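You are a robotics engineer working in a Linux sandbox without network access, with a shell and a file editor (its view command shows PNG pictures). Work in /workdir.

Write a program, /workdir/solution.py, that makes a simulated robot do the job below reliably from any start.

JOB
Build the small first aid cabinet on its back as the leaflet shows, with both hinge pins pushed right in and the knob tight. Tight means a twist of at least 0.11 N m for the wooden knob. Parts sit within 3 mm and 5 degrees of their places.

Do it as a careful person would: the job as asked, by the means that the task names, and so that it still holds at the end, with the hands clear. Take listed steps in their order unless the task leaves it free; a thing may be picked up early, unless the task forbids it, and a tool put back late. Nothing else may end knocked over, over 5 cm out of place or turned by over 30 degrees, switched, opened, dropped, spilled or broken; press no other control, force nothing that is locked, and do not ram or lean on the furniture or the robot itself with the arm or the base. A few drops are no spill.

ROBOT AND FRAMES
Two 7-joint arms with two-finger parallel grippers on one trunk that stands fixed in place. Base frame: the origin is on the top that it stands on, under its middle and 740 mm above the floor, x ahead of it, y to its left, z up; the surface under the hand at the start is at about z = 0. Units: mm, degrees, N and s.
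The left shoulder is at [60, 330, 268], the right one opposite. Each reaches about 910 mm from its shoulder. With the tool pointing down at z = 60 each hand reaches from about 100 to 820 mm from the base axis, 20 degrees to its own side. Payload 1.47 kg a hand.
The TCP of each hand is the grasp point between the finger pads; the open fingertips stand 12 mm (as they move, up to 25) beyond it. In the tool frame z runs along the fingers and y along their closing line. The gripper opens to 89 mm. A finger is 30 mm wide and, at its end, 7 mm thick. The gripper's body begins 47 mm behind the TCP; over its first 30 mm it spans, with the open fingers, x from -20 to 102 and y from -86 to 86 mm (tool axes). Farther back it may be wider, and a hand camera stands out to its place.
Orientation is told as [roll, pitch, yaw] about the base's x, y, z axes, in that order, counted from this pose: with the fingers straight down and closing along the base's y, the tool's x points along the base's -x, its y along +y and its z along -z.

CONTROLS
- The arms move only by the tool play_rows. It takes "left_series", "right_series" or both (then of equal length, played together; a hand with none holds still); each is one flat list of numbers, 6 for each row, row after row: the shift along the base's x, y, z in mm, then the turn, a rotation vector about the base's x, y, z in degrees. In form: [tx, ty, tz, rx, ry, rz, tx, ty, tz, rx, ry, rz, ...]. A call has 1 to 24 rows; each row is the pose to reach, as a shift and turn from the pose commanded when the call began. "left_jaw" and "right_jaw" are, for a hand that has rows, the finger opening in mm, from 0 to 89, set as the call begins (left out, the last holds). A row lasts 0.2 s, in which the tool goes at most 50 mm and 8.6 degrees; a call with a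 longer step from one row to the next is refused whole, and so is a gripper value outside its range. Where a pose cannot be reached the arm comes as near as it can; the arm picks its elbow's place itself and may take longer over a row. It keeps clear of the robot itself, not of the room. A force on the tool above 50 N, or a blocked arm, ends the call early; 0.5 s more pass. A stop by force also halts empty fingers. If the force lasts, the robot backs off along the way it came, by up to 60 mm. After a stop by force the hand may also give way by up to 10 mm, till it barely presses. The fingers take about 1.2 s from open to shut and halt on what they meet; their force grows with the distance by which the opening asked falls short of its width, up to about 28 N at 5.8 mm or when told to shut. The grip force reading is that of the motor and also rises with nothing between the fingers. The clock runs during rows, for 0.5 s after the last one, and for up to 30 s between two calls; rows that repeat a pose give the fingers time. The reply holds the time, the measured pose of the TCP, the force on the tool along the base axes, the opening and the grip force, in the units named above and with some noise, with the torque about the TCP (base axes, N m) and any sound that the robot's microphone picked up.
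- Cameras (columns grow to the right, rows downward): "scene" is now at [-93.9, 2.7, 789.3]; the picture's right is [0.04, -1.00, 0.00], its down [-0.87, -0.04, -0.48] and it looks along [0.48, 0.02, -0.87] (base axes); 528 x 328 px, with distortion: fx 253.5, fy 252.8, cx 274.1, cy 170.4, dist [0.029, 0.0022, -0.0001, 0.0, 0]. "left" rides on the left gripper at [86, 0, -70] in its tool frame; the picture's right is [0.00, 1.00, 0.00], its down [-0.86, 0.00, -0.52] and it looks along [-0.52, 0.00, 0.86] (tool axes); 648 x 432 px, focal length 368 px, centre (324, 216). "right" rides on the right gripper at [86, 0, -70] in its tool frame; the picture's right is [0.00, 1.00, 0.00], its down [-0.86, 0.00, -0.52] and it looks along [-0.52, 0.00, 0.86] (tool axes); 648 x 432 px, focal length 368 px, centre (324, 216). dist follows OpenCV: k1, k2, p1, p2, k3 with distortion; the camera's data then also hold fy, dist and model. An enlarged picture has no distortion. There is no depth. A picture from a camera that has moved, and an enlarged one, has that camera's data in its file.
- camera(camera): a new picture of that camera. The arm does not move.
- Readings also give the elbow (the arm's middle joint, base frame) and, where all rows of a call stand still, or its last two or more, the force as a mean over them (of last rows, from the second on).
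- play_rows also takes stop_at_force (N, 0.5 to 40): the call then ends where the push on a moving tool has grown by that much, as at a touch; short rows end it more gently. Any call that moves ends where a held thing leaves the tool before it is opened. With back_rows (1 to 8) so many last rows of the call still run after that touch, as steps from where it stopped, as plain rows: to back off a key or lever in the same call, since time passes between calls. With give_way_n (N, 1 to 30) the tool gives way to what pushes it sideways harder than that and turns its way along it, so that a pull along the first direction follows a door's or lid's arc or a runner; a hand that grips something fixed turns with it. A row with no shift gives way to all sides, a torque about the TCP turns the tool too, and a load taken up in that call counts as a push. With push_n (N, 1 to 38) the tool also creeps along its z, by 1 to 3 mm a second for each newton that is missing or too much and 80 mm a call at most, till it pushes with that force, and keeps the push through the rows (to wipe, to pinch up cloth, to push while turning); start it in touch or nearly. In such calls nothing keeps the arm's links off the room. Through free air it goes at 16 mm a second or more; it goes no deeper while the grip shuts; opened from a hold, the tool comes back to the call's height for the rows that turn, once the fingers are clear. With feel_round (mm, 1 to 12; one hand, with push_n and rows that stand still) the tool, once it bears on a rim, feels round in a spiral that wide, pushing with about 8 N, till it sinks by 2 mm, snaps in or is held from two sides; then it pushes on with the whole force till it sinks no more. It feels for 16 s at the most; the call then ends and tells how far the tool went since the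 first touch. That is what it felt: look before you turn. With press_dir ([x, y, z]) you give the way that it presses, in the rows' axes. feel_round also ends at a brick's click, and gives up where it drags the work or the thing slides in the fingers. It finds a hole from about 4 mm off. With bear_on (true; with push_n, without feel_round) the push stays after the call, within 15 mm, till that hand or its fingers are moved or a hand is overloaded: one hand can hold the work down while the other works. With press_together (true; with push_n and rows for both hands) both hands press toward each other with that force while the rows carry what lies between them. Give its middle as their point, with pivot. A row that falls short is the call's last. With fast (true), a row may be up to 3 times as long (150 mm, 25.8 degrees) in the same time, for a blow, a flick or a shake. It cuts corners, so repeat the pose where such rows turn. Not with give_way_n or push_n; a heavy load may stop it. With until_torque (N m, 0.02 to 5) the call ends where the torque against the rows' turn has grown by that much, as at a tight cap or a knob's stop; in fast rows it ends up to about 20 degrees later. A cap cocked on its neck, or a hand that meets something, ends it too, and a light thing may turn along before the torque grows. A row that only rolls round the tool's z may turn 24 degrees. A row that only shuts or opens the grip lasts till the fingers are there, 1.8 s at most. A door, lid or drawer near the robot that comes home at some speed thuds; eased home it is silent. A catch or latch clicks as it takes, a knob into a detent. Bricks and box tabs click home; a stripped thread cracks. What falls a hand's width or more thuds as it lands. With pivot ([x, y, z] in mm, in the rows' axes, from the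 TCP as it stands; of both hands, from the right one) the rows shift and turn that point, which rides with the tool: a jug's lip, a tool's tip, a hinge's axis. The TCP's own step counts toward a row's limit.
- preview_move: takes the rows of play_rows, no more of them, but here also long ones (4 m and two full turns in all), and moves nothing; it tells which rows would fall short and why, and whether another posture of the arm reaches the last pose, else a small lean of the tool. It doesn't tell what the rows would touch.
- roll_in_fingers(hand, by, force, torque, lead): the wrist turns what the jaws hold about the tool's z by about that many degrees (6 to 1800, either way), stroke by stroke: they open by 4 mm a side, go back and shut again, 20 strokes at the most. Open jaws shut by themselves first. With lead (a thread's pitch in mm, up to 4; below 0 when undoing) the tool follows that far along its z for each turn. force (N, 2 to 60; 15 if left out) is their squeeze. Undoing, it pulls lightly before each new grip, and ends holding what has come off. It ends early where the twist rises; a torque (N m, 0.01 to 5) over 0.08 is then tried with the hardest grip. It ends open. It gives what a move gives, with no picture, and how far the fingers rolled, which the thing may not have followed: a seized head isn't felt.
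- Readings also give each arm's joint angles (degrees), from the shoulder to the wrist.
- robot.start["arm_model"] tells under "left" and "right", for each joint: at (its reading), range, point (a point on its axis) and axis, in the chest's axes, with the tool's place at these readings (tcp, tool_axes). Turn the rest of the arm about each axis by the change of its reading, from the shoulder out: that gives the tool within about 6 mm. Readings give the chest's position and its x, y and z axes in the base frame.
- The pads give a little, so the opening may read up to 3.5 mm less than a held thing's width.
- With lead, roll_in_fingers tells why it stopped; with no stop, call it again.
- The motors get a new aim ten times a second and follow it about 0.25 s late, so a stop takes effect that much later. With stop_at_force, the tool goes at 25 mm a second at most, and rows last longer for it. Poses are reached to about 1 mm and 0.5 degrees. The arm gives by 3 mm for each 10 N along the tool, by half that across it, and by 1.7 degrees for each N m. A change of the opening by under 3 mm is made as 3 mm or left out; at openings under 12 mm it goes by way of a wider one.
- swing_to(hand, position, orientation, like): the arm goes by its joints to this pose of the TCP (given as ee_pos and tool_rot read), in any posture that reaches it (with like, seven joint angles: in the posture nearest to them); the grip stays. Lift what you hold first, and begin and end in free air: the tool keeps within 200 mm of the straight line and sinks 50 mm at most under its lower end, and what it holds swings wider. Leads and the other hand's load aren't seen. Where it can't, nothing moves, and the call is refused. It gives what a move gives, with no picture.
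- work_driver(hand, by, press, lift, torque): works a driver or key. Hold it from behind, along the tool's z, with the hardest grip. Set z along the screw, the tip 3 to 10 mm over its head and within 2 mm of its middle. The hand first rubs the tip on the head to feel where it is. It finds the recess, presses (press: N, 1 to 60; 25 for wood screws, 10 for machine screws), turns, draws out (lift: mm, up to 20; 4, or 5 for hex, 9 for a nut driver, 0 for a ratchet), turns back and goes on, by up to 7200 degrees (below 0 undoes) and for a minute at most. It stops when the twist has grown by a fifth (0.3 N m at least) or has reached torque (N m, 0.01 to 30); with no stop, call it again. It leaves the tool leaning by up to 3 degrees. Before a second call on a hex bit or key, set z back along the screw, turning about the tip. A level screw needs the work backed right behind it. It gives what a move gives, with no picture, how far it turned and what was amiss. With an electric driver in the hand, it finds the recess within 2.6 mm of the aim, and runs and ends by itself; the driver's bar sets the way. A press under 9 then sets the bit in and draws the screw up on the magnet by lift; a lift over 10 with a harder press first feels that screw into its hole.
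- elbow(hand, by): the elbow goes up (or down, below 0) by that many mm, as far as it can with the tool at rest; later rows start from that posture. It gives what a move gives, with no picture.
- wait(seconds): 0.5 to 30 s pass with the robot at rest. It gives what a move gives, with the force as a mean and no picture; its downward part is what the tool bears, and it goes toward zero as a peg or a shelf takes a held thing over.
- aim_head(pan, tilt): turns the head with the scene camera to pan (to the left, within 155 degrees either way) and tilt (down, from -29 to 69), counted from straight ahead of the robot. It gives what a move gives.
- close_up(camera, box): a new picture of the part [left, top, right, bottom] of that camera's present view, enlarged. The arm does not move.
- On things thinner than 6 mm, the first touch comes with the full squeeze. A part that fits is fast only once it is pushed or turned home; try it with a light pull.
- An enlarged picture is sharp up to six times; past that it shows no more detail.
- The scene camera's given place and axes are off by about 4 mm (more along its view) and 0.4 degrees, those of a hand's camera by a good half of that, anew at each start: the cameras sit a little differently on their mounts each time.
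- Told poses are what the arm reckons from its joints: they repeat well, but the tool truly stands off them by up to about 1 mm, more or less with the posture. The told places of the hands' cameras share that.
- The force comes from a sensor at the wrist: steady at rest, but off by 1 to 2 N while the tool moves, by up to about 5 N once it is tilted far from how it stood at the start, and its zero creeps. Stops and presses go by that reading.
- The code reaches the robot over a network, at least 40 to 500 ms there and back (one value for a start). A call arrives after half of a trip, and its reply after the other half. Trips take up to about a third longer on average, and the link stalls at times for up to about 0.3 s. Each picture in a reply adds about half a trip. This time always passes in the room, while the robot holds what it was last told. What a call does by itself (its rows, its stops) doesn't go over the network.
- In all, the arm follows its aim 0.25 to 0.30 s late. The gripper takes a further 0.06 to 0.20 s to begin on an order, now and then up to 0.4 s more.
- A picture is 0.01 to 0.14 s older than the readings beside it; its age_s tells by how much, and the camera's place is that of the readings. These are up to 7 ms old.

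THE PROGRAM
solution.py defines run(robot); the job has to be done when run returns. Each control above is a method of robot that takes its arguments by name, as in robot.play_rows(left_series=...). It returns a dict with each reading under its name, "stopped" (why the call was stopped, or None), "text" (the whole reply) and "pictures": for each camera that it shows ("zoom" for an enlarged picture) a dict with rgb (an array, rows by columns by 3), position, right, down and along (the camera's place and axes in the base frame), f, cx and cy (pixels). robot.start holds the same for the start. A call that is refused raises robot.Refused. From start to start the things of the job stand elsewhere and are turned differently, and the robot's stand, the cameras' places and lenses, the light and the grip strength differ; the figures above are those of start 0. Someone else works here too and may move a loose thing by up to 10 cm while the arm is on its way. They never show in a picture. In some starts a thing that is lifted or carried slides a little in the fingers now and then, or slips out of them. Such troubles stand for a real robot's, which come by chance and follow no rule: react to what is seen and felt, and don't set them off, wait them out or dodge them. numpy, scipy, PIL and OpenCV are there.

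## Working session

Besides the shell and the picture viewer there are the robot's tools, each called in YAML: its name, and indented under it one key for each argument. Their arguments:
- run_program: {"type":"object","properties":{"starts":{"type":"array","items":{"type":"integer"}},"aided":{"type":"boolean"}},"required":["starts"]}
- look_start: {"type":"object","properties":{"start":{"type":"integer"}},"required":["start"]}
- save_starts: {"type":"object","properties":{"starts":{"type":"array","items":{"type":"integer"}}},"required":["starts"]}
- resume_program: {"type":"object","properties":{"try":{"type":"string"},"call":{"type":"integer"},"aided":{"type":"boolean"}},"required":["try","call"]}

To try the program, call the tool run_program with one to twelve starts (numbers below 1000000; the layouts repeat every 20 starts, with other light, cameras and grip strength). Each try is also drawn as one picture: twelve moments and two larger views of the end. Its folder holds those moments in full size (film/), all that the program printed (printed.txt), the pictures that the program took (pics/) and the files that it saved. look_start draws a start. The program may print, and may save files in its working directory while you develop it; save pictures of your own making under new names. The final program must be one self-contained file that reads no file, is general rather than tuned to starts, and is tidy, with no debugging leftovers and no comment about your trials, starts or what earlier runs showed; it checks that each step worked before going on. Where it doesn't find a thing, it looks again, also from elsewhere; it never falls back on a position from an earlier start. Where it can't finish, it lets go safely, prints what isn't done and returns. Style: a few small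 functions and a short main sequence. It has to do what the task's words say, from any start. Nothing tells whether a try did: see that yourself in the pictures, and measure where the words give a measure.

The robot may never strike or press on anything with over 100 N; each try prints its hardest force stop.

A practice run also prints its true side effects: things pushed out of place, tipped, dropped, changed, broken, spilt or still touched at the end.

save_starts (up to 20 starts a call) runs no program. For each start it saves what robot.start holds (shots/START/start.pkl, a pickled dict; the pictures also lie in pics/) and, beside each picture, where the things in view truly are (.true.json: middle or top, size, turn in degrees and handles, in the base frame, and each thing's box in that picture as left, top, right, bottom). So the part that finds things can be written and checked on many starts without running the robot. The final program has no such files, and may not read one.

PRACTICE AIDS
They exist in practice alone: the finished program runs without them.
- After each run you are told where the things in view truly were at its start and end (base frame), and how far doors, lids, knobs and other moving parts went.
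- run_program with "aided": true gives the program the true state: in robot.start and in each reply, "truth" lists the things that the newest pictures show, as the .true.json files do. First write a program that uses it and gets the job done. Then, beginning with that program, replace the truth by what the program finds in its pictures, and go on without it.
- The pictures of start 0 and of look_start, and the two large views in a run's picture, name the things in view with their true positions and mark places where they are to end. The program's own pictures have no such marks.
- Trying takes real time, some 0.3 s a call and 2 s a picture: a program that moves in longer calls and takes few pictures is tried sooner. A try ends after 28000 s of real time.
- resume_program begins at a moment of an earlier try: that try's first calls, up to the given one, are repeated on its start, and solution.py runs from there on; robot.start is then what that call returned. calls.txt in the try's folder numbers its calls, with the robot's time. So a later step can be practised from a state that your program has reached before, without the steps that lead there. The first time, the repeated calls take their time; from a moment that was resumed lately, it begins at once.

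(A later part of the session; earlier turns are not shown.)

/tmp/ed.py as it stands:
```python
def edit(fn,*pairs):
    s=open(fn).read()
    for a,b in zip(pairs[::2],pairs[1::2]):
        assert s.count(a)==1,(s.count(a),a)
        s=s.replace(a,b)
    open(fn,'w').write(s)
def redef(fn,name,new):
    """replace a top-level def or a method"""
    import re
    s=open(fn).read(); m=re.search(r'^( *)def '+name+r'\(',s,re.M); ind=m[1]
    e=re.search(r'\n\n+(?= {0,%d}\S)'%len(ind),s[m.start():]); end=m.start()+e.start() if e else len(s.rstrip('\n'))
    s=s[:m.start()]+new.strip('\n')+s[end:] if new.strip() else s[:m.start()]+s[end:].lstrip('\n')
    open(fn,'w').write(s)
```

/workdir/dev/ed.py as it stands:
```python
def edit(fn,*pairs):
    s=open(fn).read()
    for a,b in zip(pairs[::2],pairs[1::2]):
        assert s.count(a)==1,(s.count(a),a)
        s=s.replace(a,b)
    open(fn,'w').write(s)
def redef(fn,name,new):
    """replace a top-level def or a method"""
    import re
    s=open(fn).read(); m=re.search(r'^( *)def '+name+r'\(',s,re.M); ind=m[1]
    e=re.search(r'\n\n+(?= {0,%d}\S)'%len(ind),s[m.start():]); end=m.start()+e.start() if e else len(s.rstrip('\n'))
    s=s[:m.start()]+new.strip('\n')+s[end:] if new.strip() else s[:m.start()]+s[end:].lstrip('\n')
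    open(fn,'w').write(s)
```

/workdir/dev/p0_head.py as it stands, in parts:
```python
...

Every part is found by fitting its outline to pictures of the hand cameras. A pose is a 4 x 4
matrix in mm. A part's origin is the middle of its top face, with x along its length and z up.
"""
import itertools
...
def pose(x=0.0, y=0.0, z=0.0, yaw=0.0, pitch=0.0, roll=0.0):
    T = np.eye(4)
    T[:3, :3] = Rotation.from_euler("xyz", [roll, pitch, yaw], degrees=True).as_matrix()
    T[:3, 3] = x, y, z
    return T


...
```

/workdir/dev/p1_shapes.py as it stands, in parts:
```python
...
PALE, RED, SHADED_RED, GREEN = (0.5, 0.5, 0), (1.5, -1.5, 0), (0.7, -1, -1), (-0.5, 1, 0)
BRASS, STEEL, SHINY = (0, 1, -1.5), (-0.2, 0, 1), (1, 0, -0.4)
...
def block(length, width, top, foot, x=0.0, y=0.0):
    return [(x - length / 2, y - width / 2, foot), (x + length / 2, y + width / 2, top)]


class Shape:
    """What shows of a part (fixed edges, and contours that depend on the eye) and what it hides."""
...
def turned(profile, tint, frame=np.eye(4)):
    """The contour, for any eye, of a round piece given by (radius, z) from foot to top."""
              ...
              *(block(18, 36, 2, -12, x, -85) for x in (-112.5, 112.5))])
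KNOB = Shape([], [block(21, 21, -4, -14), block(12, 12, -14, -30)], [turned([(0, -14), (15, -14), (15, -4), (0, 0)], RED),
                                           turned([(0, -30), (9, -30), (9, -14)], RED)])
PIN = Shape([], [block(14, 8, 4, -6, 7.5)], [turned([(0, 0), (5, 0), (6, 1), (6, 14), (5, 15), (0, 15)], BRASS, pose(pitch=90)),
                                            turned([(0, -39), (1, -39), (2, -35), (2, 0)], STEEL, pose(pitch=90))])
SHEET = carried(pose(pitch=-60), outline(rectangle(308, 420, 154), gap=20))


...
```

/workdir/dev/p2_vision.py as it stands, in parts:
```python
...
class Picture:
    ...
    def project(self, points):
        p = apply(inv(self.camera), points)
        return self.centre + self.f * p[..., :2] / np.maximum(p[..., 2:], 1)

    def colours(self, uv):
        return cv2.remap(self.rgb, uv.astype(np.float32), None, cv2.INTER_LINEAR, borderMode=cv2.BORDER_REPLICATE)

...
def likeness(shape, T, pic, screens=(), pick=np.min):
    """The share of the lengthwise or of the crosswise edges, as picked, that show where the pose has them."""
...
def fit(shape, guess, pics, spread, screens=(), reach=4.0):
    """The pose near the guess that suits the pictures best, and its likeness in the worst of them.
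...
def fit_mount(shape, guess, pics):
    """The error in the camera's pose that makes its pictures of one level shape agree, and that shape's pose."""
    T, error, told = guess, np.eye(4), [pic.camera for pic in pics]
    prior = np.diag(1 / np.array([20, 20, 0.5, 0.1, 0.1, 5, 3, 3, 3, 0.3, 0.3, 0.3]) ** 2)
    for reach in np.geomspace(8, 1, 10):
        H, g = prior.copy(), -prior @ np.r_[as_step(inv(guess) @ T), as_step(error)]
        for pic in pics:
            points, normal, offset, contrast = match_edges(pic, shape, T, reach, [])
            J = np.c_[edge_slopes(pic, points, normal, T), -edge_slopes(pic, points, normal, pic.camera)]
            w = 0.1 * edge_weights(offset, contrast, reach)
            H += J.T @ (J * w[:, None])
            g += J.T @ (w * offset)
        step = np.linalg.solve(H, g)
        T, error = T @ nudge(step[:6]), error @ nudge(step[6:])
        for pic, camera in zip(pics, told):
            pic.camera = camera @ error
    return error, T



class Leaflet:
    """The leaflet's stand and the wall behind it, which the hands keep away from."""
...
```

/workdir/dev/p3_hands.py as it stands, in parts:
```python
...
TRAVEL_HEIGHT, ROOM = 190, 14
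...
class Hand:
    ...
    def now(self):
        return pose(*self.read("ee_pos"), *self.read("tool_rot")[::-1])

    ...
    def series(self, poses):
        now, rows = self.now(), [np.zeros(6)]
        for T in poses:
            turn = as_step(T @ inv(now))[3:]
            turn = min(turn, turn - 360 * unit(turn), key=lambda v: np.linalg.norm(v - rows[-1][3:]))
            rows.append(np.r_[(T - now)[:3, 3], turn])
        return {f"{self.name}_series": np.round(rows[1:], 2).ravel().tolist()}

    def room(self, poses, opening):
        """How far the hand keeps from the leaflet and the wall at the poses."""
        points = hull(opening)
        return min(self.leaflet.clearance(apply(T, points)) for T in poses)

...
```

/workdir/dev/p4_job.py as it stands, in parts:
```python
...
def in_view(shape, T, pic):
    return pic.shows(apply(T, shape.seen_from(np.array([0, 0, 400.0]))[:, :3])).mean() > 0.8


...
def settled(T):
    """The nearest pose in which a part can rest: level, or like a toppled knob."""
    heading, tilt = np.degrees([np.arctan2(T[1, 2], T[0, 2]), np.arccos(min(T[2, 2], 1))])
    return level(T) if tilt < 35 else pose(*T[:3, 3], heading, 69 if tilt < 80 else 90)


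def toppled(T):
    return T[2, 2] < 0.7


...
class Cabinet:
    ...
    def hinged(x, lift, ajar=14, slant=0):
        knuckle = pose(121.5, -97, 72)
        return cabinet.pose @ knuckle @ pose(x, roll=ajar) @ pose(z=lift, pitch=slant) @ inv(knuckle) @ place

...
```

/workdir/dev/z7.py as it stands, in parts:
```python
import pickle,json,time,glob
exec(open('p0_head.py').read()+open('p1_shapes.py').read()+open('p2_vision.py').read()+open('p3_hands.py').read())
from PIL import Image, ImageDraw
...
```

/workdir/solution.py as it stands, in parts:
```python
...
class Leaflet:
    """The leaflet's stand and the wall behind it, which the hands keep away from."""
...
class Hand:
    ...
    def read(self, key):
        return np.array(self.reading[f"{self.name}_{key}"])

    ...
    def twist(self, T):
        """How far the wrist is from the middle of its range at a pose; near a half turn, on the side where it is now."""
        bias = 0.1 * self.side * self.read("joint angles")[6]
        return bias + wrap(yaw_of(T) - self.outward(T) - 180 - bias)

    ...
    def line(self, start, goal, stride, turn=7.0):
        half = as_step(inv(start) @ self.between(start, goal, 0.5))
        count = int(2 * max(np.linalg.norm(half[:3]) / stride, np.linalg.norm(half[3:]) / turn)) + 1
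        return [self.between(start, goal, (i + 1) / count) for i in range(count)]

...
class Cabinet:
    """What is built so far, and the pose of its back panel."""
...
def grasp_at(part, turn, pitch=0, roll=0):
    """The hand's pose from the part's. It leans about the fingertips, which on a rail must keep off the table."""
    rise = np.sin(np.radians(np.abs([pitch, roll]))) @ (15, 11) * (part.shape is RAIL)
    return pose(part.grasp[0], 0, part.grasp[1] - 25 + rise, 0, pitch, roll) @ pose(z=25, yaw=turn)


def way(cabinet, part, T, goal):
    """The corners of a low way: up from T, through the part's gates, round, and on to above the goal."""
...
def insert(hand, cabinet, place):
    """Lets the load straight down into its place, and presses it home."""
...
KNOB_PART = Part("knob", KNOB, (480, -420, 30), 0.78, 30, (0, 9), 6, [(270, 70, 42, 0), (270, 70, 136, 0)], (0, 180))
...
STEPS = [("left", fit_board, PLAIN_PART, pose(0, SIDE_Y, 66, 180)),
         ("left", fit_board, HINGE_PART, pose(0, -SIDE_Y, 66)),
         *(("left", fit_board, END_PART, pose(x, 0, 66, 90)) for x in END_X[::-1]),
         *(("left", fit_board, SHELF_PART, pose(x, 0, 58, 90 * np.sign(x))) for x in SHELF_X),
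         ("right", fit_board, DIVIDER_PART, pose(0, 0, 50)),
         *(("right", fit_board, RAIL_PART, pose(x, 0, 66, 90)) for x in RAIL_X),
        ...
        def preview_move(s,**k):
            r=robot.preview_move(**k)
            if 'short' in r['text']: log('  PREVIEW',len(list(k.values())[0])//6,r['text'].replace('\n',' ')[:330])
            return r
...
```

```bash
cd /workdir/dev; mkdir -p old/v52; cp p?_*.py old/v52/; cat > /tmp/e.py <<'EOF'
from ed import *
edit('p0_head.py','''Every part is found by fitting its outline to pictures of the hand cameras. A pose is a 4 x 4
matrix in mm. A part's origin is the middle of its top face, with x along its length and z up.
''','''Every part is found by fitting its outline to pictures of the hand cameras; the scene camera only
shows where the leaflet stands, to keep the hands off it. Each step is checked, and tried again if
it did not work. A pose is a 4 x 4 matrix in mm. A part's origin is the middle of its top face,
with x along its length and z up.
''')
edit('p1_shapes.py','''KNOB = Shape([], [block(21, 21, -4, -14), block(12, 12, -14, -30)], [turned([(0, -14), (15, -14), (15, -4), (0, 0)], RED),
                                           turned([(0, -30), (9, -30), (9, -14)], RED)])
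PIN = Shape([], [block(14, 8, 4, -6, 7.5)], [turned([(0, 0), (5, 0), (6, 1), (6, 14), (5, 15), (0, 15)], BRASS, pose(pitch=90)),
                                            turned([(0, -39), (1, -39), (2, -35), (2, 0)], STEEL, pose(pitch=90))])
''','''KNOB = Shape([], [block(21, 21, -4, -14), block(12, 12, -14, -30)],
             [turned([(0, -14), (15, -14), (15, -4), (0, 0)], RED), turned([(0, -30), (9, -30), (9, -14)], RED)])
PIN = Shape([], [block(14, 8, 4, -6, 7.5)],
            [turned([(0, 0), (5, 0), (6, 1), (6, 14), (5, 15), (0, 15)], BRASS, pose(pitch=90)),
             turned([(0, -39), (1, -39), (2, -35), (2, 0)], STEEL, pose(pitch=90))])
''')
edit('p2_vision.py','''    return error, T



class''','''    return error, T


class''')
EOF
PYTHONPATH=/tmp python3 /tmp/e.py; cat mk.sh; ./mk.sh; python3 - <<'EOF'
import ast,re,collections
src=open('/workdir/solution.py').read(); t=ast.parse(src)
names=collections.Counter(re.findall(r'[A-Za-z_]\w*',src))
for n in ast.walk(t):
    if isinstance(n,(ast.FunctionDef,ast.ClassDef)) and names[n.name]<2: print('unused',n.name)
    if isinstance(n,ast.Name) and isinstance(n.ctx,ast.Store) and names[n.id]<2: print('unused',n.id)
    if isinstance(n,ast.FunctionDef):
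        used={x.id for x in ast.walk(n) if isinstance(x,ast.Name) and isinstance(x.ctx,ast.Load)}
        for a in n.args.args:
            if a.arg not in used and a.arg!='self': print('arg',n.name,a.arg)
        for x in ast.walk(n):
            if isinstance(x,ast.Name) and isinstance(x.ctx,ast.Store) and x.id not in used and x.id!='_': print('local',n.name,x.id)
L=src.split('\n'); print(len(L),max(map(len,L)),sum(len(l)>120 for l in L))
for m in re.finditer(r'(\n+)# -----',src): print(len(m.group(1)),end=' ')
print([src[:m.start()].count('\n') for m in re.finditer(r'\n{4,}',src)])
EOF
```

```text
#!/bin/bash
# mk.sh [extra files]: builds solution.py
cd /workdir/dev; cat p[0-9]_*.py "$@" > ../solution.py; python3 -m py_compile ../solution.py && rm -rf ../__pycache__
unused run
1147 128 12
3 3 3 2 3 3 3 3 []
```

```bash
cd /workdir/dev; grep -n -B3 "^# -----" ../solution.py | cut -c1-90 | head -44; awk 'length>120{print FILENAME":"FNR": "$0}' p?_*.py
```

```text
22-    """A hand did not get where it was sent."""
23-
24-
25:# ---------------------------------------------------------------- poses
--
71-    return v / np.maximum(np.linalg.norm(v, axis=-1, keepdims=True), 1e-9)
72-
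73-
74:# ---------------------------------------------------------------- shapes of the parts
--
195-    return Shape(edges, blocks)
196-
197-
198:# ---------------------------------------------------------------- seeing
--
383-        x, y, z = (points - self.foot).T
384-        return min(np.max([z / 2 - 0.87 * x, abs(y) - 210, z - 265], axis=0).min(), 21
385-
386:# ---------------------------------------------------------------- hands
--
564-        return T
565-
566-
567:# ---------------------------------------------------------------- finding things
--
736-    hand.mount = pose(y=-np.clip(across[~light[0]][[0, -1]].mean(), -3, 3)) @ hand.mou
737-
738-
739:# ---------------------------------------------------------------- taking and carrying
--
881-        hand.let_go()
882-
883-
884:# ---------------------------------------------------------------- putting things in
--
1061-    return hand, place
1062-
1063-
1064:# ---------------------------------------------------------------- the job
p1_shapes.py:105:               *(edge((x + 9 * s, -90, 2), (x + 9 * s, -97, 2), (s, 0, 0), SHINY, 1) for x in (-112.5, 112.5) for s in (-1, 1))],
p2_vision.py:177:         inside, outside = (pic.colours(pic.project(spots[:, None] + SHEET[:, :3] + k * SHEET[:, 6:9])).min(-1) for k in (-4, 7))
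p3_hands.py:48:         """How far the wrist is from the middle of its range at a pose; near a half turn, on the side where it is now."""
p3_hands.py:89:             return self.room(fine, opening) > ROOM and "short" not in self.robot.preview_move(**self.series(coarse))["text"]
p3_hands.py:171:         """Places along the closing line, and at which of them a new picture shows other than the black finger fronts."""
p4_job.py:71:     return [T for T, like in sorted(fits, key=lambda f: -f[1])[:20] if like > 0.7 * part.sure and in_view(part.shape, T, pic)]
p4_job.py:85:     """The pose near T that suits several pictures, a settled one if that does nearly as well, and its second best likeness."""
p4_job.py:91:     rest = settled(fit(shape, rest, pics, (4, 4, 4, 8, 0.05, 0.05) if toppled(rest) else (4, 4, 4, 0.05, 0.05, 2), screens)[0])
p4_job.py:281:     """Brings a part to above and aside of its place. Gives the hand, and the place with the part turned as it is held."""
p4_job.py:394:     """With the door ajar and aslant, one knuckle feels for the side's; then the other comes down and the door is laid flat."""
p4_job.py:408:             *(hinged(x - 0.5, lift) for lift in (4, 3, 2, 1)), *(hinged(x - 0.5, 1, ajar) for ajar in range(12, -1, -2))]
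p4_job.py:504: HINGE_PART = Part("hinge side", HINGE_SIDE, (*STAND, 79), 0.88, 12, (0, -20), 11, [(-190, -83, 104, 90), (0, -83, 104, 90)])
```

```bash
cd /workdir/dev; cat > /tmp/e.py <<'EOF'
from ed import *
edit('p1_shapes.py','''(s, 0, 0), SHINY, 1) for x in (-112.5, 112.5) for s in (-1, 1))],''','''(s, 0, 0), SHINY, 1)
                for x in (-112.5, 112.5) for s in (-1, 1))],''')
edit('p2_vision.py','''        inside, outside = (pic.colours(pic.project(spots[:, None] + SHEET[:, :3] + k * SHEET[:, 6:9])).min(-1) for k in (-4, 7))''',
'''        inside, outside = (pic.colours(pic.project(spots[:, None] + SHEET[:, :3] + k * SHEET[:, 6:9])).min(-1)
                           for k in (-4, 7))''')
edit('p3_hands.py','''"""How far the wrist is from the middle of its range at a pose; near a half turn, on the side where it is now."""''',
'''"""How far the wrist is from mid-range at a pose; near a half turn, on the side where it is now."""''',
'''            return self.room(fine, opening) > ROOM and "short" not in self.robot.preview_move(**self.series(coarse))["text"]''',
'''            return (self.room(fine, opening) > ROOM
                    and "short" not in self.robot.preview_move(**self.series(coarse))["text"])''',
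'''"""Places along the closing line, and at which of them a new picture shows other than the black finger fronts."""''',
'''"""Places along the closing line, and at which of them a new picture shows other than the black fingers."""''')
edit('p4_job.py','''[:20] if like > 0.7 * part.sure and in_view(part.shape, T, pic)]''','''[:20]
            if like > 0.7 * part.sure and in_view(part.shape, T, pic)]''',
'''"""The pose near T that suits several pictures, a settled one if that does nearly as well, and its second best likeness."""''',
'''"""The pose near T that suits several pictures, settled if that does nearly as well, and its runner-up likeness."""''',
'''    rest = settled(fit(shape, rest, pics, (4, 4, 4, 8, 0.05, 0.05) if toppled(rest) else (4, 4, 4, 0.05, 0.05, 2), screens)[0])''',
'''    spread = (4, 4, 4, 8, 0.05, 0.05) if toppled(rest) else (4, 4, 4, 0.05, 0.05, 2)
    rest = settled(fit(shape, rest, pics, spread, screens)[0])''',
'''"""Brings a part to above and aside of its place. Gives the hand, and the place with the part turned as it is held."""''',
'''"""Brings a part to above and aside of its place. Gives the hand, and the place turned as the part is held."""''',
'''"""With the door ajar and aslant, one knuckle feels for the side's; then the other comes down and the door is laid flat."""''',
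'''"""With the door ajar and aslant, one knuckle feels for the side's; then the other comes down and the door shuts."""''',
'''for lift in (4, 3, 2, 1)), *(hinged(x - 0.5, 1, ajar)''','''for lift in (4, 3, 2, 1)),
            *(hinged(x - 0.5, 1, ajar)''',
'''(0, -20), 11, [(-190, -83, 104, 90), (0, -83, 104, 90)])''','''(0, -20), 11,
                  [(-190, -83, 104, 90), (0, -83, 104, 90)])''')
s=open('p3_hands.py').read(); open('p3_hands.py','w').write('\n'+s)
EOF
PYTHONPATH=/tmp python3 /tmp/e.py; ./mk.sh; awk 'length>120{print FILENAME":"FNR": "$0}' p?_*.py; python3 - <<'EOF'
import ast,glob
def strip(src):
    t=ast.parse(src)
    for n in ast.walk(t):
        if isinstance(n,(ast.FunctionDef,ast.ClassDef,ast.Module)) and ast.get_docstring(n): n.body=n.body[1:] or [ast.Pass()]
    return ast.unparse(t).split('\n')
import difflib
a=strip(''.join(open(f).read() for f in sorted(glob.glob('/workdir/dev/old/v52/p?_*.py')))); b=strip(open('/workdir/solution.py').read())
print('\n'.join(l for l in difflib.unified_diff(a,b,lineterm='',n=0)))
EOF
md5sum ../solution.py
```

```text
--- 
+++ 
@@ -516 +516,2 @@
-    rest = settled(fit(shape, rest, pics, (4, 4, 4, 8, 0.05, 0.05) if toppled(rest) else (4, 4, 4, 0.05, 0.05, 2), screens)[0])
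+    spread = (4, 4, 4, 8, 0.05, 0.05) if toppled(rest) else (4, 4, 4, 0.05, 0.05, 2)
+    rest = settled(fit(shape, rest, pics, spread, screens)[0])
0d5a3e8449754892d53a435e3f16d144  ../solution.py
```

run_program:
  starts: [200,201,202,203,204,205,206,207,208,209]

```text
start 200: the program ran to its end; ended at 1547 s after 819 calls; force stops 0; side effects: none; picture: runs/053_start200/film.png
truly, at the start (base frame, mm): cabinet back panel middle [387.0, 39.0, 6.0], turned -91.0 degrees; hinge side middle [363.0, 278.0, 47.0], turned -169.0 degrees; plain side middle [372.0, 228.0, 41.0], turned -169.0 degrees; end board middle [331.0, 444.0, 46.0], turned -79.0 degrees; grooved shelf middle [348.0, 358.0, 42.0], turned -79.0 degrees; end board middle [339.0, 401.0, 46.0], turned -79.0 degrees; grooved shelf middle [356.0, 314.0, 42.0], turned -79.0 degrees; divider middle [341.0, -396.0, 30.0], turned 6.0 degrees; guard rail middle [178.0, 117.0, 6.0], turned -2.0 degrees; guard rail middle [135.0, -24.0, 6.0], turned -3.0 degrees; guard rail middle [265.0, 73.0, 6.0], turned -1.0 degrees; glazed cabinet door middle [360.0, -238.0, 30.0], turned 180.0 degrees; hinge pin middle [202.0, -409.0, 13.0], turned -84.0 degrees; hinge pin middle [247.0, -405.0, 13.0], turned -84.0 degrees; wooden knob middle [587.0, -291.0, 15.0], turned -122.0 degrees; board stand middle [352.0, 336.0, 15.0], turned -79.0 degrees
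truly, at the end (base frame, mm): cabinet back panel middle [387.0, 38.0, 6.0], turned -91.0 degrees; hinge side middle [297.0, 40.0, 46.0], turned -91.0 degrees; plain side middle [470.0, 37.0, 40.0], turned 89.0 degrees; end board middle [384.0, -88.0, 45.0], turned -91.0 degrees; grooved shelf middle [386.0, -4.0, 41.0], turned 89.0 degrees; end board middle [390.0, 164.0, 45.0], turned -91.0 degrees; grooved shelf middle [388.0, 80.0, 41.0], turned -91.0 degrees; divider middle [387.0, 39.0, 37.0], turned 89.0 degrees; guard rail middle [387.0, 54.0, 72.0], turned 89.0 degrees; guard rail middle [389.0, 138.0, 72.0], turned -91.0 degrees; guard rail middle [385.0, -30.0, 72.0], turned 89.0 degrees; glazed cabinet door middle [379.0, 38.0, 90.0], turned -91.0 degrees; hinge pin middle [287.0, -88.0, 84.0], turned -90.0 degrees; hinge pin middle [293.0, 168.0, 84.0], turned 87.0 degrees; wooden knob middle [457.0, 36.0, 105.0], turned -29.0 degrees; red knob middle [305.0, 565.0, 16.0], turned -90.0 degrees

start 201: the program ran to its end; ended at 1814 s after 858 calls; force stops 0; side effects: none; picture: runs/053_start201/film.png
truly, at the start (base frame, mm): cabinet back panel middle [404.0, -43.0, 6.0], turned -89.0 degrees; hinge side middle [305.0, 206.0, 47.0], turned 166.0 degrees; plain side middle [293.0, 157.0, 41.0], turned 166.0 degrees; end board middle [346.0, 370.0, 46.0], turned -104.0 degrees; grooved shelf middle [325.0, 285.0, 42.0], turned -104.0 degrees; end board middle [336.0, 327.0, 46.0], turned -104.0 degrees; grooved shelf middle [314.0, 242.0, 42.0], turned -104.0 degrees; divider middle [329.0, -496.0, 30.0], turned 13.0 degrees; guard rail middle [149.0, 13.0, 6.0], turned -9.0 degrees; guard rail middle [154.0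, -185.0, 6.0], turned -1.0 degrees; guard rail middle [263.0, -50.0, 6.0], turned 12.0 degrees; glazed cabinet door middle [367.0, -316.0, 30.0], turned -178.0 degrees; hinge pin middle [236.0, -517.0, 13.0], turned -77.0 degrees; wooden knob middle [495.0, -521.0, 15.0], turned -89.0 degrees; door rest middle [367.0, -323.0, 9.0], turned 2.0 degrees; leaflet middle [629.0, -80.0, 133.0], turned -90.0 degrees
truly, at the end (base frame, mm): cabinet back panel middle [403.0, -42.0, 6.0], turned -89.0 degrees; hinge side middle [313.0, -44.0, 46.0], turned -89.0 degrees; plain side middle [486.0, -40.0, 40.0], turned 91.0 degrees; end board middle [406.0, -168.0, 45.0], turned -89.0 degrees; grooved shelf middle [404.0, -84.0, 41.0], turned 91.0 degrees; end board middle [401.0, 84.0, 45.0], turned -89.0 degrees; grooved shelf middle [403.0, 0.0, 41.0], turned -89.0 degrees; divider middle [404.0, -43.0, 37.0], turned 91.0 degrees; guard rail middle [401.0, 57.0, 72.0], turned 91.0 degrees; guard rail middle [403.0, -27.0, 72.0], turned -89.0 degrees; guard rail middle [405.0, -110.0, 72.0], turned -88.0 degrees; glazed cabinet door middle [396.0, -43.0, 90.0], turned -89.0 degrees; wooden knob middle [474.0, -41.0, 105.0], turned 5.0 degrees; red knob middle [305.0, 465.0, 16.0], turned -90.0 degrees; pin block middle [273.0, -508.0, 8.0], turned -77.0 degrees; long glazing bead middle [380.0, 550.0, 9.0], turned 0.0 degrees

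start 202: the program ran to its end; ended at 1453 s after 771 calls; force stops 0; side effects: none; picture: runs/053_start202/film.png
truly, at the start (base frame, mm): cabinet back panel middle [400.0, 5.0, 6.0], turned -96.0 degrees; hinge side middle [321.0, 252.0, 47.0], turned -176.0 degrees; plain side middle [324.0, 201.0, 41.0], turned -176.0 degrees; end board middle [310.0, 421.0, 46.0], turned -86.0 degrees; grooved shelf middle [316.0, 333.0, 42.0], turned -86.0 degrees; end board middle [313.0, 377.0, 46.0], turned -86.0 degrees; grooved shelf middle [318.0, 289.0, 42.0], turned -86.0 degrees; divider middle [286.0, -448.0, 30.0], turned 21.0 degrees; guard rail middle [160.0, 69.0, 6.0], turned 13.0 degrees; guard rail middle [177.0, -116.0, 6.0], turned -21.0 degrees; guard rail middle [233.0, 75.0, 6.0], turned -3.0 degrees; glazed cabinet door middle [371.0, -275.0, 30.0], turned 179.0 degrees; wooden knob middle [385.0, -442.0, 15.0], turned -107.0 degrees; board stand middle [317.0, 311.0, 15.0], turned -86.0 degrees; leaflet middle [632.0, -15.0, 133.0], turned -90.0 degrees; door rest middle [371.0, -282.0, 9.0], turned -1.0 degrees
truly, at the end (base frame, mm): cabinet back panel middle [399.0, 5.0, 6.0], turned -96.0 degrees; hinge side middle [309.0, 13.0, 46.0], turned -96.0 degrees; plain side middle [482.0, -3.0, 40.0], turned 84.0 degrees; end board middle [386.0, -121.0, 45.0], turned -96.0 degrees; grooved shelf middle [395.0, -37.0, 41.0], turned 84.0 degrees; end board middle [411.0, 130.0, 45.0], turned -96.0 degrees; grooved shelf middle [403.0, 46.0, 41.0], turned -96.0 degrees; divider middle [399.0, 4.0, 37.0], turned 84.0 degrees; guard rail middle [409.0, 104.0, 72.0], turned 85.0 degrees; guard rail middle [401.0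, 21.0, 72.0], turned -96.0 degrees; guard rail middle [393.0, -63.0, 72.0], turned 85.0 degrees; glazed cabinet door middle [391.0, 4.0, 90.0], turned -96.0 degrees; wooden knob middle [469.0, -3.0, 105.0], turned -22.0 degrees; red knob middle [305.0, 515.0, 16.0], turned -90.0 degrees; pin block middle [234.0, -467.0, 8.0], turned -70.0 degrees; short glazing bead middle [415.0, 510.0, 9.0], turned -90.0 degrees

start 203: the program ran to its end; ended at 1606 s after 835 calls; force stops 0; side effects: none; picture: runs/053_start203/film.png
truly, at the start (base frame, mm): cabinet back panel middle [373.0, 38.0, 6.0], turned -94.0 degrees; hinge side middle [284.0, 301.0, 47.0], turned 169.0 degrees; plain side middle [275.0, 251.0, 41.0], turned 169.0 degrees; end board middle [315.0, 468.0, 46.0], turned -101.0 degrees; grooved shelf middle [299.0, 381.0, 42.0], turned -101.0 degrees; end board middle [307.0, 424.0, 46.0], turned -101.0 degrees; grooved shelf middle [291.0, 338.0, 42.0], turned -101.0 degrees; divider middle [361.0, -428.0, 30.0], turned 5.0 degrees; guard rail middle [144.0, 46.0, 6.0], turned 16.0 degrees; guard rail middle [200.0, -75.0, 6.0], turned 0.0 degrees; guard rail middle [239.0, -36.0, 6.0], turned 3.0 degrees; glazed cabinet door middle [367.0, -247.0, 30.0], turned -176.0 degrees; wooden knob middle [505.0, -426.0, 15.0], turned -114.0 degrees; door rest middle [368.0, -254.0, 9.0], turned 4.0 degrees; pin block middle [306.0, -433.0, 8.0], turned -85.0 degrees; board stand middle [295.0, 360.0, 15.0], turned -101.0 degrees
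truly, at the end (base frame, mm): cabinet back panel middle [373.0, 38.0, 6.0], turned -94.0 degrees; hinge side middle [283.0, 44.0, 46.0], turned -94.0 degrees; plain side middle [456.0, 33.0, 40.0], turned 86.0 degrees; end board middle [365.0, -87.0, 45.0], turned -94.0 degrees; grooved shelf middle [370.0, -4.0, 41.0], turned 86.0 degrees; end board middle [382.0, 164.0, 45.0], turned -94.0 degrees; grooved shelf middle [376.0, 80.0, 41.0], turned -94.0 degrees; divider middle [373.0, 38.0, 37.0], turned 86.0 degrees; guard rail middle [380.0, 138.0, 72.0], turned 86.0 degrees; guard rail middle [374.0, 55.0, 72.0], turned -94.0 degrees; guard rail middle [368.0, -29.0, 72.0], turned -94.0 degrees; glazed cabinet door middle [365.0, 37.0, 90.0], turned -94.0 degrees; wooden knob middle [443.0, 31.0, 105.0], turned 160.0 degrees; red knob middle [305.0, 565.0, 16.0], turned -90.0 degrees; pin block middle [306.0, -433.0, 8.0], turned -86.0 degrees; short glazing bead middle [415.0, 560.0, 9.0], turned -90.0 degrees

start 204: the program ran to its end; ended at 1530 s after 819 calls; force stops 0; side effects: none; picture: runs/053_start204/film.png
truly, at the start (base frame, mm): cabinet back panel middle [381.0, -75.0, 6.0], turned -92.0 degrees; hinge side middle [295.0, 208.0, 47.0], turned 163.0 degrees; plain side middle [280.0, 160.0, 41.0], turned 163.0 degrees; end board middle [345.0, 370.0, 46.0], turned -107.0 degrees; grooved shelf middle [319.0, 286.0, 42.0], turned -107.0 degrees; end board middle [332.0, 328.0, 46.0], turned -107.0 degrees; grooved shelf middle [306.0, 244.0, 42.0], turned -107.0 degrees; divider middle [303.0, -513.0, 30.0], turned -3.0 degrees; guard rail middle [145.0, -48.0, 6.0], turned -9.0 degrees; guard rail middle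 [188.0, -230.0, 6.0], turned -2.0 degrees; guard rail middle [224.0, -59.0, 6.0], turned -1.0 degrees; glazed cabinet door middle [367.0, -344.0, 30.0], turned -179.0 degrees; wooden knob middle [593.0, -488.0, 15.0], turned -67.0 degrees; door rest middle [367.0, -350.0, 9.0], turned 1.0 degrees; leaflet middle [629.0, -80.0, 133.0], turned -90.0 degrees; board stand middle [312.0, 265.0, 15.0], turned -107.0 degrees
truly, at the end (base frame, mm): cabinet back panel middle [381.0, -75.0, 6.0], turned -92.0 degrees; hinge side middle [291.0, -71.0, 46.0], turned -92.0 degrees; plain side middle [464.0, -77.0, 40.0], turned 88.0 degrees; end board middle [377.0, -200.0, 45.0], turned -92.0 degrees; grooved shelf middle [380.0, -117.0, 41.0], turned 88.0 degrees; end board middle [386.0, 51.0, 45.0], turned -92.0 degrees; grooved shelf middle [383.0, -32.0, 41.0], turned -92.0 degrees; divider middle [381.0, -74.0, 37.0], turned 88.0 degrees; guard rail middle [384.0, 25.0, 72.0], turned -92.0 degrees; guard rail middle [381.0, -58.0, 72.0], turned -92.0 degrees; guard rail middle [378.0, -142.0, 72.0], turned -92.0 degrees; glazed cabinet door middle [374.0, -73.0, 90.0], turned -92.0 degrees; hinge pin middle [280.0, -199.0, 84.0], turned -92.0 degrees; hinge pin middle [288.0, 58.0, 84.0], turned 87.0 degrees; wooden knob middle [451.0, -75.0, 105.0], turned 30.0 degrees; red knob middle [305.0, 465.0, 16.0], turned -90.0 degrees

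start 205: the program ran to its end; ended at 1629 s after 800 calls; force stops 0; side effects: none; picture: runs/053_start205/film.png
truly, at the start (base frame, mm): cabinet back panel middle [384.0, -8.0, 6.0], turned -90.0 degrees; hinge side middle [356.0, 246.0, 47.0], turned 179.0 degrees; plain side middle [355.0, 195.0, 41.0], turned 179.0 degrees; end board middle [360.0, 415.0, 46.0], turned -91.0 degrees; grooved shelf middle [358.0, 327.0, 42.0], turned -91.0 degrees; end board middle [359.0, 371.0, 46.0], turned -91.0 degrees; grooved shelf middle [357.0, 283.0, 42.0], turned -91.0 degrees; divider middle [360.0, -489.0, 30.0], turned -13.0 degrees; guard rail middle [150.0, -1.0, 6.0], turned 7.0 degrees; guard rail middle [200.0, -125.0, 6.0], turned 0.0 degrees; guard rail middle [244.0, -39.0, 6.0], turned 7.0 degrees; glazed cabinet door middle [362.0, -273.0, 30.0], turned -180.0 degrees; hinge pin middle [267.0, -468.0, 13.0], turned -103.0 degrees; wooden knob middle [503.0, -420.0, 15.0], turned -102.0 degrees; leaflet middle [627.0, -32.0, 133.0], turned -90.0 degrees; door rest middle [362.0, -279.0, 9.0], turned 0.0 degrees
truly, at the end (base frame, mm): cabinet back panel middle [384.0, -8.0, 6.0], turned -89.0 degrees; hinge side middle [294.0, -9.0, 46.0], turned -89.0 degrees; plain side middle [467.0, -7.0, 40.0], turned 91.0 degrees; end board middle [385.0, -134.0, 45.0], turned -89.0 degrees; grooved shelf middle [384.0, -50.0, 41.0], turned 91.0 degrees; end board middle [383.0, 118.0, 45.0], turned -89.0 degrees; grooved shelf middle [384.0, 34.0, 41.0], turned -89.0 degrees; divider middle [384.0, -8.0, 37.0], turned 90.0 degrees; guard rail middle [383.0, 92.0, 72.0], turned -89.0 degrees; guard rail middle [384.0,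 8.0, 72.0], turned -89.0 degrees; guard rail middle [385.0, -76.0, 72.0], turned -89.0 degrees; glazed cabinet door middle [376.0, -9.0, 90.0], turned -89.0 degrees; wooden knob middle [454.0, -9.0, 105.0], turned -3.0 degrees; red knob middle [305.0, 515.0, 16.0], turned -90.0 degrees; pin block middle [306.0, -477.0, 8.0], turned -103.0 degrees; short glazing bead middle [415.0, 510.0, 9.0], turned -90.0 degrees

start 206: the program ran to its end; ended at 1728 s after 921 calls; force stops 0; side effects: none; picture: runs/053_start206/film.png
truly, at the start (base frame, mm): cabinet back panel middle [399.0, 51.0, 6.0], turned -81.0 degrees; hinge side middle [398.0, 303.0, 47.0], turned -180.0 degrees; plain side middle [398.0, 252.0, 41.0], turned -180.0 degrees; end board middle [397.0, 472.0, 46.0], turned -90.0 degrees; grooved shelf middle [397.0, 384.0, 42.0], turned -90.0 degrees; end board middle [397.0, 428.0, 46.0], turned -90.0 degrees; grooved shelf middle [397.0, 340.0, 42.0], turned -90.0 degrees; divider middle [355.0, -398.0, 30.0], turned 13.0 degrees; guard rail middle [177.0, 169.0, 6.0], turned 11.0 degrees; guard rail middle [186.0, -141.0, 6.0], turned -4.0 degrees; guard rail middle [222.0, -31.0, 6.0], turned 1.0 degrees; glazed cabinet door middle [374.0, -243.0, 30.0], turned -178.0 degrees; hinge pin middle [218.0, -429.0, 13.0], turned -77.0 degrees; hinge pin middle [262.0, -419.0, 13.0], turned -77.0 degrees; wooden knob middle [486.0, -386.0, 15.0], turned -99.0 degrees; board stand middle [397.0, 362.0, 15.0], turned -90.0 degrees
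truly, at the end (base frame, mm): cabinet back panel middle [399.0, 50.0, 6.0], turned -80.0 degrees; hinge side middle [311.0, 35.0, 46.0], turned -80.0 degrees; plain side middle [481.0, 65.0, 40.0], turned 100.0 degrees; end board middle [421.0, -74.0, 45.0], turned -80.0 degrees; grooved shelf middle [407.0, 9.0, 41.0], turned 100.0 degrees; end board middle [379.0, 175.0, 45.0], turned -80.0 degrees; grooved shelf middle [393.0, 92.0, 41.0], turned -80.0 degrees; divider middle [399.0, 51.0, 37.0], turned 99.0 degrees; guard rail middle [397.0, 66.0, 72.0], turned 100.0 degrees; guard rail middle [383.0, 149.0, 72.0], turned -80.0 degrees; guard rail middle [411.0, -16.0, 72.0], turned -80.0 degrees; glazed cabinet door middle [394.0, 48.0, 90.0], turned -81.0 degrees; hinge pin middle [284.0, 160.0, 84.0], turned 99.0 degrees; wooden knob middle [486.0, -386.0, 15.0], turned -99.0 degrees; red knob middle [305.0, 565.0, 16.0], turned -90.0 degrees; pin block middle [302.0, -410.0, 8.0], turned -78.0 degrees
Stopped: no hand can bring the knob from where it lies. Not done: knob.

start 207: the program ran to its end; ended at 1511 s after 793 calls; force stops 0; side effects: none; picture: runs/053_start207/film.png
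truly, at the start (base frame, mm): cabinet back panel middle [394.0, 38.0, 6.0], turned -86.0 degrees; hinge side middle [363.0, 300.0, 47.0], turned -166.0 degrees; plain side middle [375.0, 251.0, 41.0], turned -166.0 degrees; end board middle [323.0, 464.0, 46.0], turned -76.0 degrees; grooved shelf middle [343.0, 379.0, 42.0], turned -76.0 degrees; end board middle [333.0, 421.0, 46.0], turned -76.0 degrees; grooved shelf middle [354.0, 336.0, 42.0], turned -76.0 degrees; divider middle [350.0, -406.0, 30.0], turned 3.0 degrees; guard rail middle [189.0, 129.0, 6.0], turned 5.0 degrees; guard rail middle [158.0, -84.0, 6.0], turned 17.0 degrees; guard rail middle [231.0, 46.0, 6.0], turned 5.0 degrees; glazed cabinet door middle [360.0, -238.0, 30.0], turned 180.0 degrees; hinge pin middle [210.0, -413.0, 13.0], turned -87.0 degrees; hinge pin middle [255.0, -411.0, 13.0], turned -87.0 degrees; wooden knob middle [574.0, -393.0, 15.0], turned -127.0 degrees; board stand middle [349.0, 357.0, 15.0], turned -76.0 degrees
truly, at the end (base frame, mm): cabinet back panel middle [393.0, 39.0, 6.0], turned -86.0 degrees; hinge side middle [304.0, 33.0, 46.0], turned -86.0 degrees; plain side middle [477.0, 45.0, 40.0], turned 94.0 degrees; end board middle [402.0, -87.0, 45.0], turned -86.0 degrees; grooved shelf middle [396.0, -3.0, 41.0], turned 94.0 degrees; end board middle [385.0, 165.0, 45.0], turned -86.0 degrees; grooved shelf middle [390.0, 81.0, 41.0], turned -86.0 degrees; divider middle [393.0, 40.0, 37.0], turned 94.0 degrees; guard rail middle [392.0, 55.0, 72.0], turned 94.0 degrees; guard rail middle [387.0, 139.0, 72.0], turned -86.0 degrees; guard rail middle [398.0, -29.0, 72.0], turned 94.0 degrees; glazed cabinet door middle [386.0, 38.0, 90.0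], turned -86.0 degrees; wooden knob middle [464.0, 44.0, 105.0], turned 150.0 degrees; red knob middle [305.0, 565.0, 16.0], turned -90.0 degrees; pin block middle [296.0, -409.0, 8.0], turned -87.0 degrees; short glazing bead middle [415.0, 560.0, 9.0], turned -90.0 degrees

start 208: the program ran to its end; ended at 1595 s after 793 calls; force stops 0; side effects: none; picture: runs/053_start208/film.png
truly, at the start (base frame, mm): cabinet back panel middle [372.0, 38.0, 6.0], turned -90.0 degrees; hinge side middle [354.0, 293.0, 47.0], turned -166.0 degrees; plain side middle [367.0, 243.0, 41.0], turned -166.0 degrees; end board middle [313.0, 457.0, 46.0], turned -76.0 degrees; grooved shelf middle [334.0, 371.0, 42.0], turned -76.0 degrees; end board middle [324.0, 414.0, 46.0], turned -76.0 degrees; grooved shelf middle [345.0, 329.0, 42.0], turned -76.0 degrees; divider middle [374.0, -434.0, 30.0], turned 0.0 degrees; guard rail middle [131.0, 41.0, 6.0], turned 18.0 degrees; guard rail middle [191.0, -95.0, 6.0], turned 6.0 degrees; guard rail middle [211.0, 90.0, 6.0], turned -7.0 degrees; glazed cabinet door middle [365.0, -249.0, 30.0], turned 177.0 degrees; hinge pin middle [234.0, -434.0, 13.0], turned -90.0 degrees; hinge pin middle [279.0, -434.0, 13.0], turned -90.0 degrees; wooden knob middle [547.0, -395.0, 15.0], turned -52.0 degrees; leaflet middle [629.0, 20.0, 133.0], turned -90.0 degrees
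truly, at the end (base frame, mm): cabinet back panel middle [372.0, 38.0, 6.0], turned -90.0 degrees; hinge side middle [282.0, 38.0, 46.0], turned -90.0 degrees; plain side middle [456.0, 38.0, 40.0], turned 90.0 degrees; end board middle [373.0, -88.0, 45.0], turned -90.0 degrees; grooved shelf middle [373.0, -4.0, 41.0], turned 90.0 degrees; end board middle [373.0, 164.0, 45.0], turned -90.0 degrees; grooved shelf middle [373.0, 80.0, 41.0], turned -90.0 degrees; divider middle [373.0, 37.0, 37.0], turned 90.0 degrees; guard rail middle [372.0, 137.0, 72.0], turned 90.0 degrees; guard rail middle [372.0, 53.0, 72.0], turned -90.0 degrees; guard rail middle [372.0, -30.0, 72.0], turned 90.0 degrees; glazed cabinet door middle [364.0, 37.0, 90.0], turned -90.0 degrees; hinge pin middle [275.0, -91.0, 84.0], turned -89.0 degrees; wooden knob middle [442.0, 37.0, 105.0], turned -135.0 degrees; red knob middle [305.0, 565.0, 16.0], turned -90.0 degrees; pin block middle [319.0, -434.0, 8.0], turned -90.0 degrees

start 209: the program ran to its end; ended at 1658 s after 855 calls; force stops 0; side effects: none; picture: runs/053_start209/film.png
truly, at the start (base frame, mm): cabinet back panel middle [367.0, 45.0, 6.0], turned -88.0 degrees; hinge side middle [339.0, 307.0, 47.0], turned 168.0 degrees; plain side middle [328.0, 257.0, 41.0], turned 168.0 degrees; end board middle [373.0, 472.0, 46.0], turned -102.0 degrees; grooved shelf middle [355.0, 386.0, 42.0], turned -102.0 degrees; end board middle [364.0, 429.0, 46.0], turned -102.0 degrees; grooved shelf middle [346.0, 343.0, 42.0], turned -102.0 degrees; divider middle [367.0, -418.0, 30.0], turned -13.0 degrees; guard rail middle [141.0, 31.0, 6.0], turned 10.0 degrees; guard rail middle [193.0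, -109.0, 6.0], turned 2.0 degrees; guard rail middle [239.0, 28.0, 6.0], turned 4.0 degrees; glazed cabinet door middle [360.0, -238.0, 30.0], turned 180.0 degrees; hinge pin middle [231.0, -387.0, 13.0], turned -103.0 degrees; hinge pin middle [275.0, -397.0, 13.0], turned -103.0 degrees; wooden knob middle [496.0, -374.0, 15.0], turned -109.0 degrees; board stand middle [351.0, 365.0, 15.0], turned -102.0 degrees
truly, at the end (base frame, mm): cabinet back panel middle [366.0, 46.0, 6.0], turned -88.0 degrees; hinge side middle [275.0, 42.0, 46.0], turned -88.0 degrees; plain side middle [449.0, 50.0, 40.0], turned 92.0 degrees; end board middle [371.0, -80.0, 45.0], turned -88.0 degrees; grooved shelf middle [367.0, 4.0, 41.0], turned 92.0 degrees; end board middle [361.0, 172.0, 45.0], turned -88.0 degrees; grooved shelf middle [364.0, 88.0, 41.0], turned -87.0 degrees; divider middle [366.0, 47.0, 37.0], turned 92.0 degrees; guard rail middle [362.0, 146.0, 72.0], turned 92.0 degrees; guard rail middle [365.0, 62.0, 72.0], turned -88.0 degrees; guard rail middle [368.0, -22.0, 72.0], turned 92.0 degrees; glazed cabinet door middle [356.0, 46.0, 90.0], turned -88.0 degrees; wooden knob middle [434.0, 49.0, 105.0], turned 173.0 degrees; red knob middle [305.0, 565.0, 16.0], turned -90.0 degrees; pin block middle [313.0, -405.0, 8.0], turned -103.0 degrees; short glazing bead middle [415.0, 560.0, 9.0], turned -90.0 degrees
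```

```bash
cd /workdir/dev; cp ../solution.py old/v53_solution.py; tail -42 ../runs/053_start206/calls.txt | cut -c1-150; cat > /tmp/t.py <<'EOF'
import sys; sys.path.insert(0,'/workdir')
from solution import *
np.set_printoptions(precision=1,suppress=True,linewidth=200)
cab=Cabinet(); cab.pose=pose(399,50,12,-80)
LF=Leaflet()
class H(Hand):
    def __init__(s): s.leaflet=LF; s.side=-1; s.shoulder=np.array([60,-330]); s.name='right'; s.reading={'right_joint angles':[0]*6+[-110],'right_ee_pos':[310,-500,300],'right_tool_rot':[0,0,-90]}
h=H()
for foot in ([532,20,0],[532,76,0],[520,76,0]):
  LF.foot=np.array(foot)
  for yaw in (90,50,15):
    lie=pose(486,-386,30,yaw)
    for turn in (0,180):
      for same in (0,180):
        g=grasp_at(KNOB_PART,turn); cs=[U@g for U in [lie,*way(cab,KNOB_PART,lie,STEPS[-1][3]@pose(yaw=same))]]
        print(foot,yaw,turn,same,[round(h.room(h.line(a,b,15),40)) for a,b in zip(cs,cs[1:])],[round(h.twist(c)) for c in cs]) if yaw==90 else 0
print([c[:3,3] for c in cs])
EOF
python3 /tmp/t.py; rm -rf ../__pycache__
```

```text
880 1643.8 s preview_move
881 1648.3 s play_rows
882 1649.7 s elbow
883 1651.9 s play_rows
884 1652.2 s camera
885 1656.3 s play_rows
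886 1656.6 s preview_move
887 1657.7 s elbow
888 1662.9 s play_rows
889 1664.2 s play_rows
890 1665.7 s elbow
891 1667.0 s play_rows
892 1667.3 s camera
893 1667.7 s preview_move
894 1669.0 s elbow
895 1673.3 s play_rows
896 1674.4 s elbow
897 1675.8 s play_rows
898 1676.0 s camera
899 1684.6 s elbow
900 1686.8 s play_rows
901 1688.2 s play_rows
902 1690.9 s play_rows
903 1691.3 s preview_move
904 1695.2 s play_rows
905 1696.3 s elbow
906 1697.8 s play_rows
907 1698.0 s camera
908 1702.3 s play_rows
909 1702.6 s preview_move
910 1703.6 s elbow
911 1709.0 s play_rows
912 1710.3 s play_rows
913 1712.3 s elbow
914 1713.7 s play_rows
915 1714.0 s camera
916 1717.1 s elbow
917 1722.3 s play_rows
918 1723.8 s play_rows
919 1724.9 s elbow
920 1726.3 s play_rows
921 1727.8 s swing_to
[532, 20, 0] 90 0 0 [141, 11, 17, 23, 63] [-83, -83, -96, -96, 174, 146]
[532, 20, 0] 90 0 180 [141, 11, 17, 23, 26] [-83, -83, -96, -96, -6, -34]
[532, 20, 0] 90 180 0 [92, 11, 17, 24, 26] [97, 97, 84, 84, -6, -34]
[532, 20, 0] 90 180 180 [92, 11, 17, 52, 63] [97, 97, 84, 84, 174, 146]
[532, 76, 0] 90 0 0 [187, 40, 40, 30, 66] [-83, -83, -96, -96, 174, 146]
[532, 76, 0] 90 0 180 [187, 40, 40, 30, 31] [-83, -83, -96, -96, -6, -34]
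[532, 76, 0] 90 180 0 [148, 40, 40, 30, 31] [97, 97, 84, 84, -6, -34]
[532, 76, 0] 90 180 180 [148, 40, 40, 55, 66] [97, 97, 84, 84, 174, 146]
[520, 76, 0] 90 0 0 [175, 40, 40, 24, 57] [-83, -83, -96, -96, 174, 146]
[520, 76, 0] 90 0 180 [175, 40, 40, 30, 22] [-83, -83, -96, -96, -6, -34]
[520, 76, 0] 90 180 0 [148, 40, 40, 24, 22] [97, 97, 84, 84, -6, -34]
[520, 76, 0] 90 180 180 [148, 40, 40, 47, 57] [97, 97, 84, 84, 174, 146]
[array([ 486., -386.,   39.]), array([ 486., -386.,   63.]), array([ 514.8, -203.7,   63. ]), array([ 514.8, -203.7,  157. ]), array([ 514.8, -203.7,  157. ]), array([468.4,  62.2, 157. ])]
```

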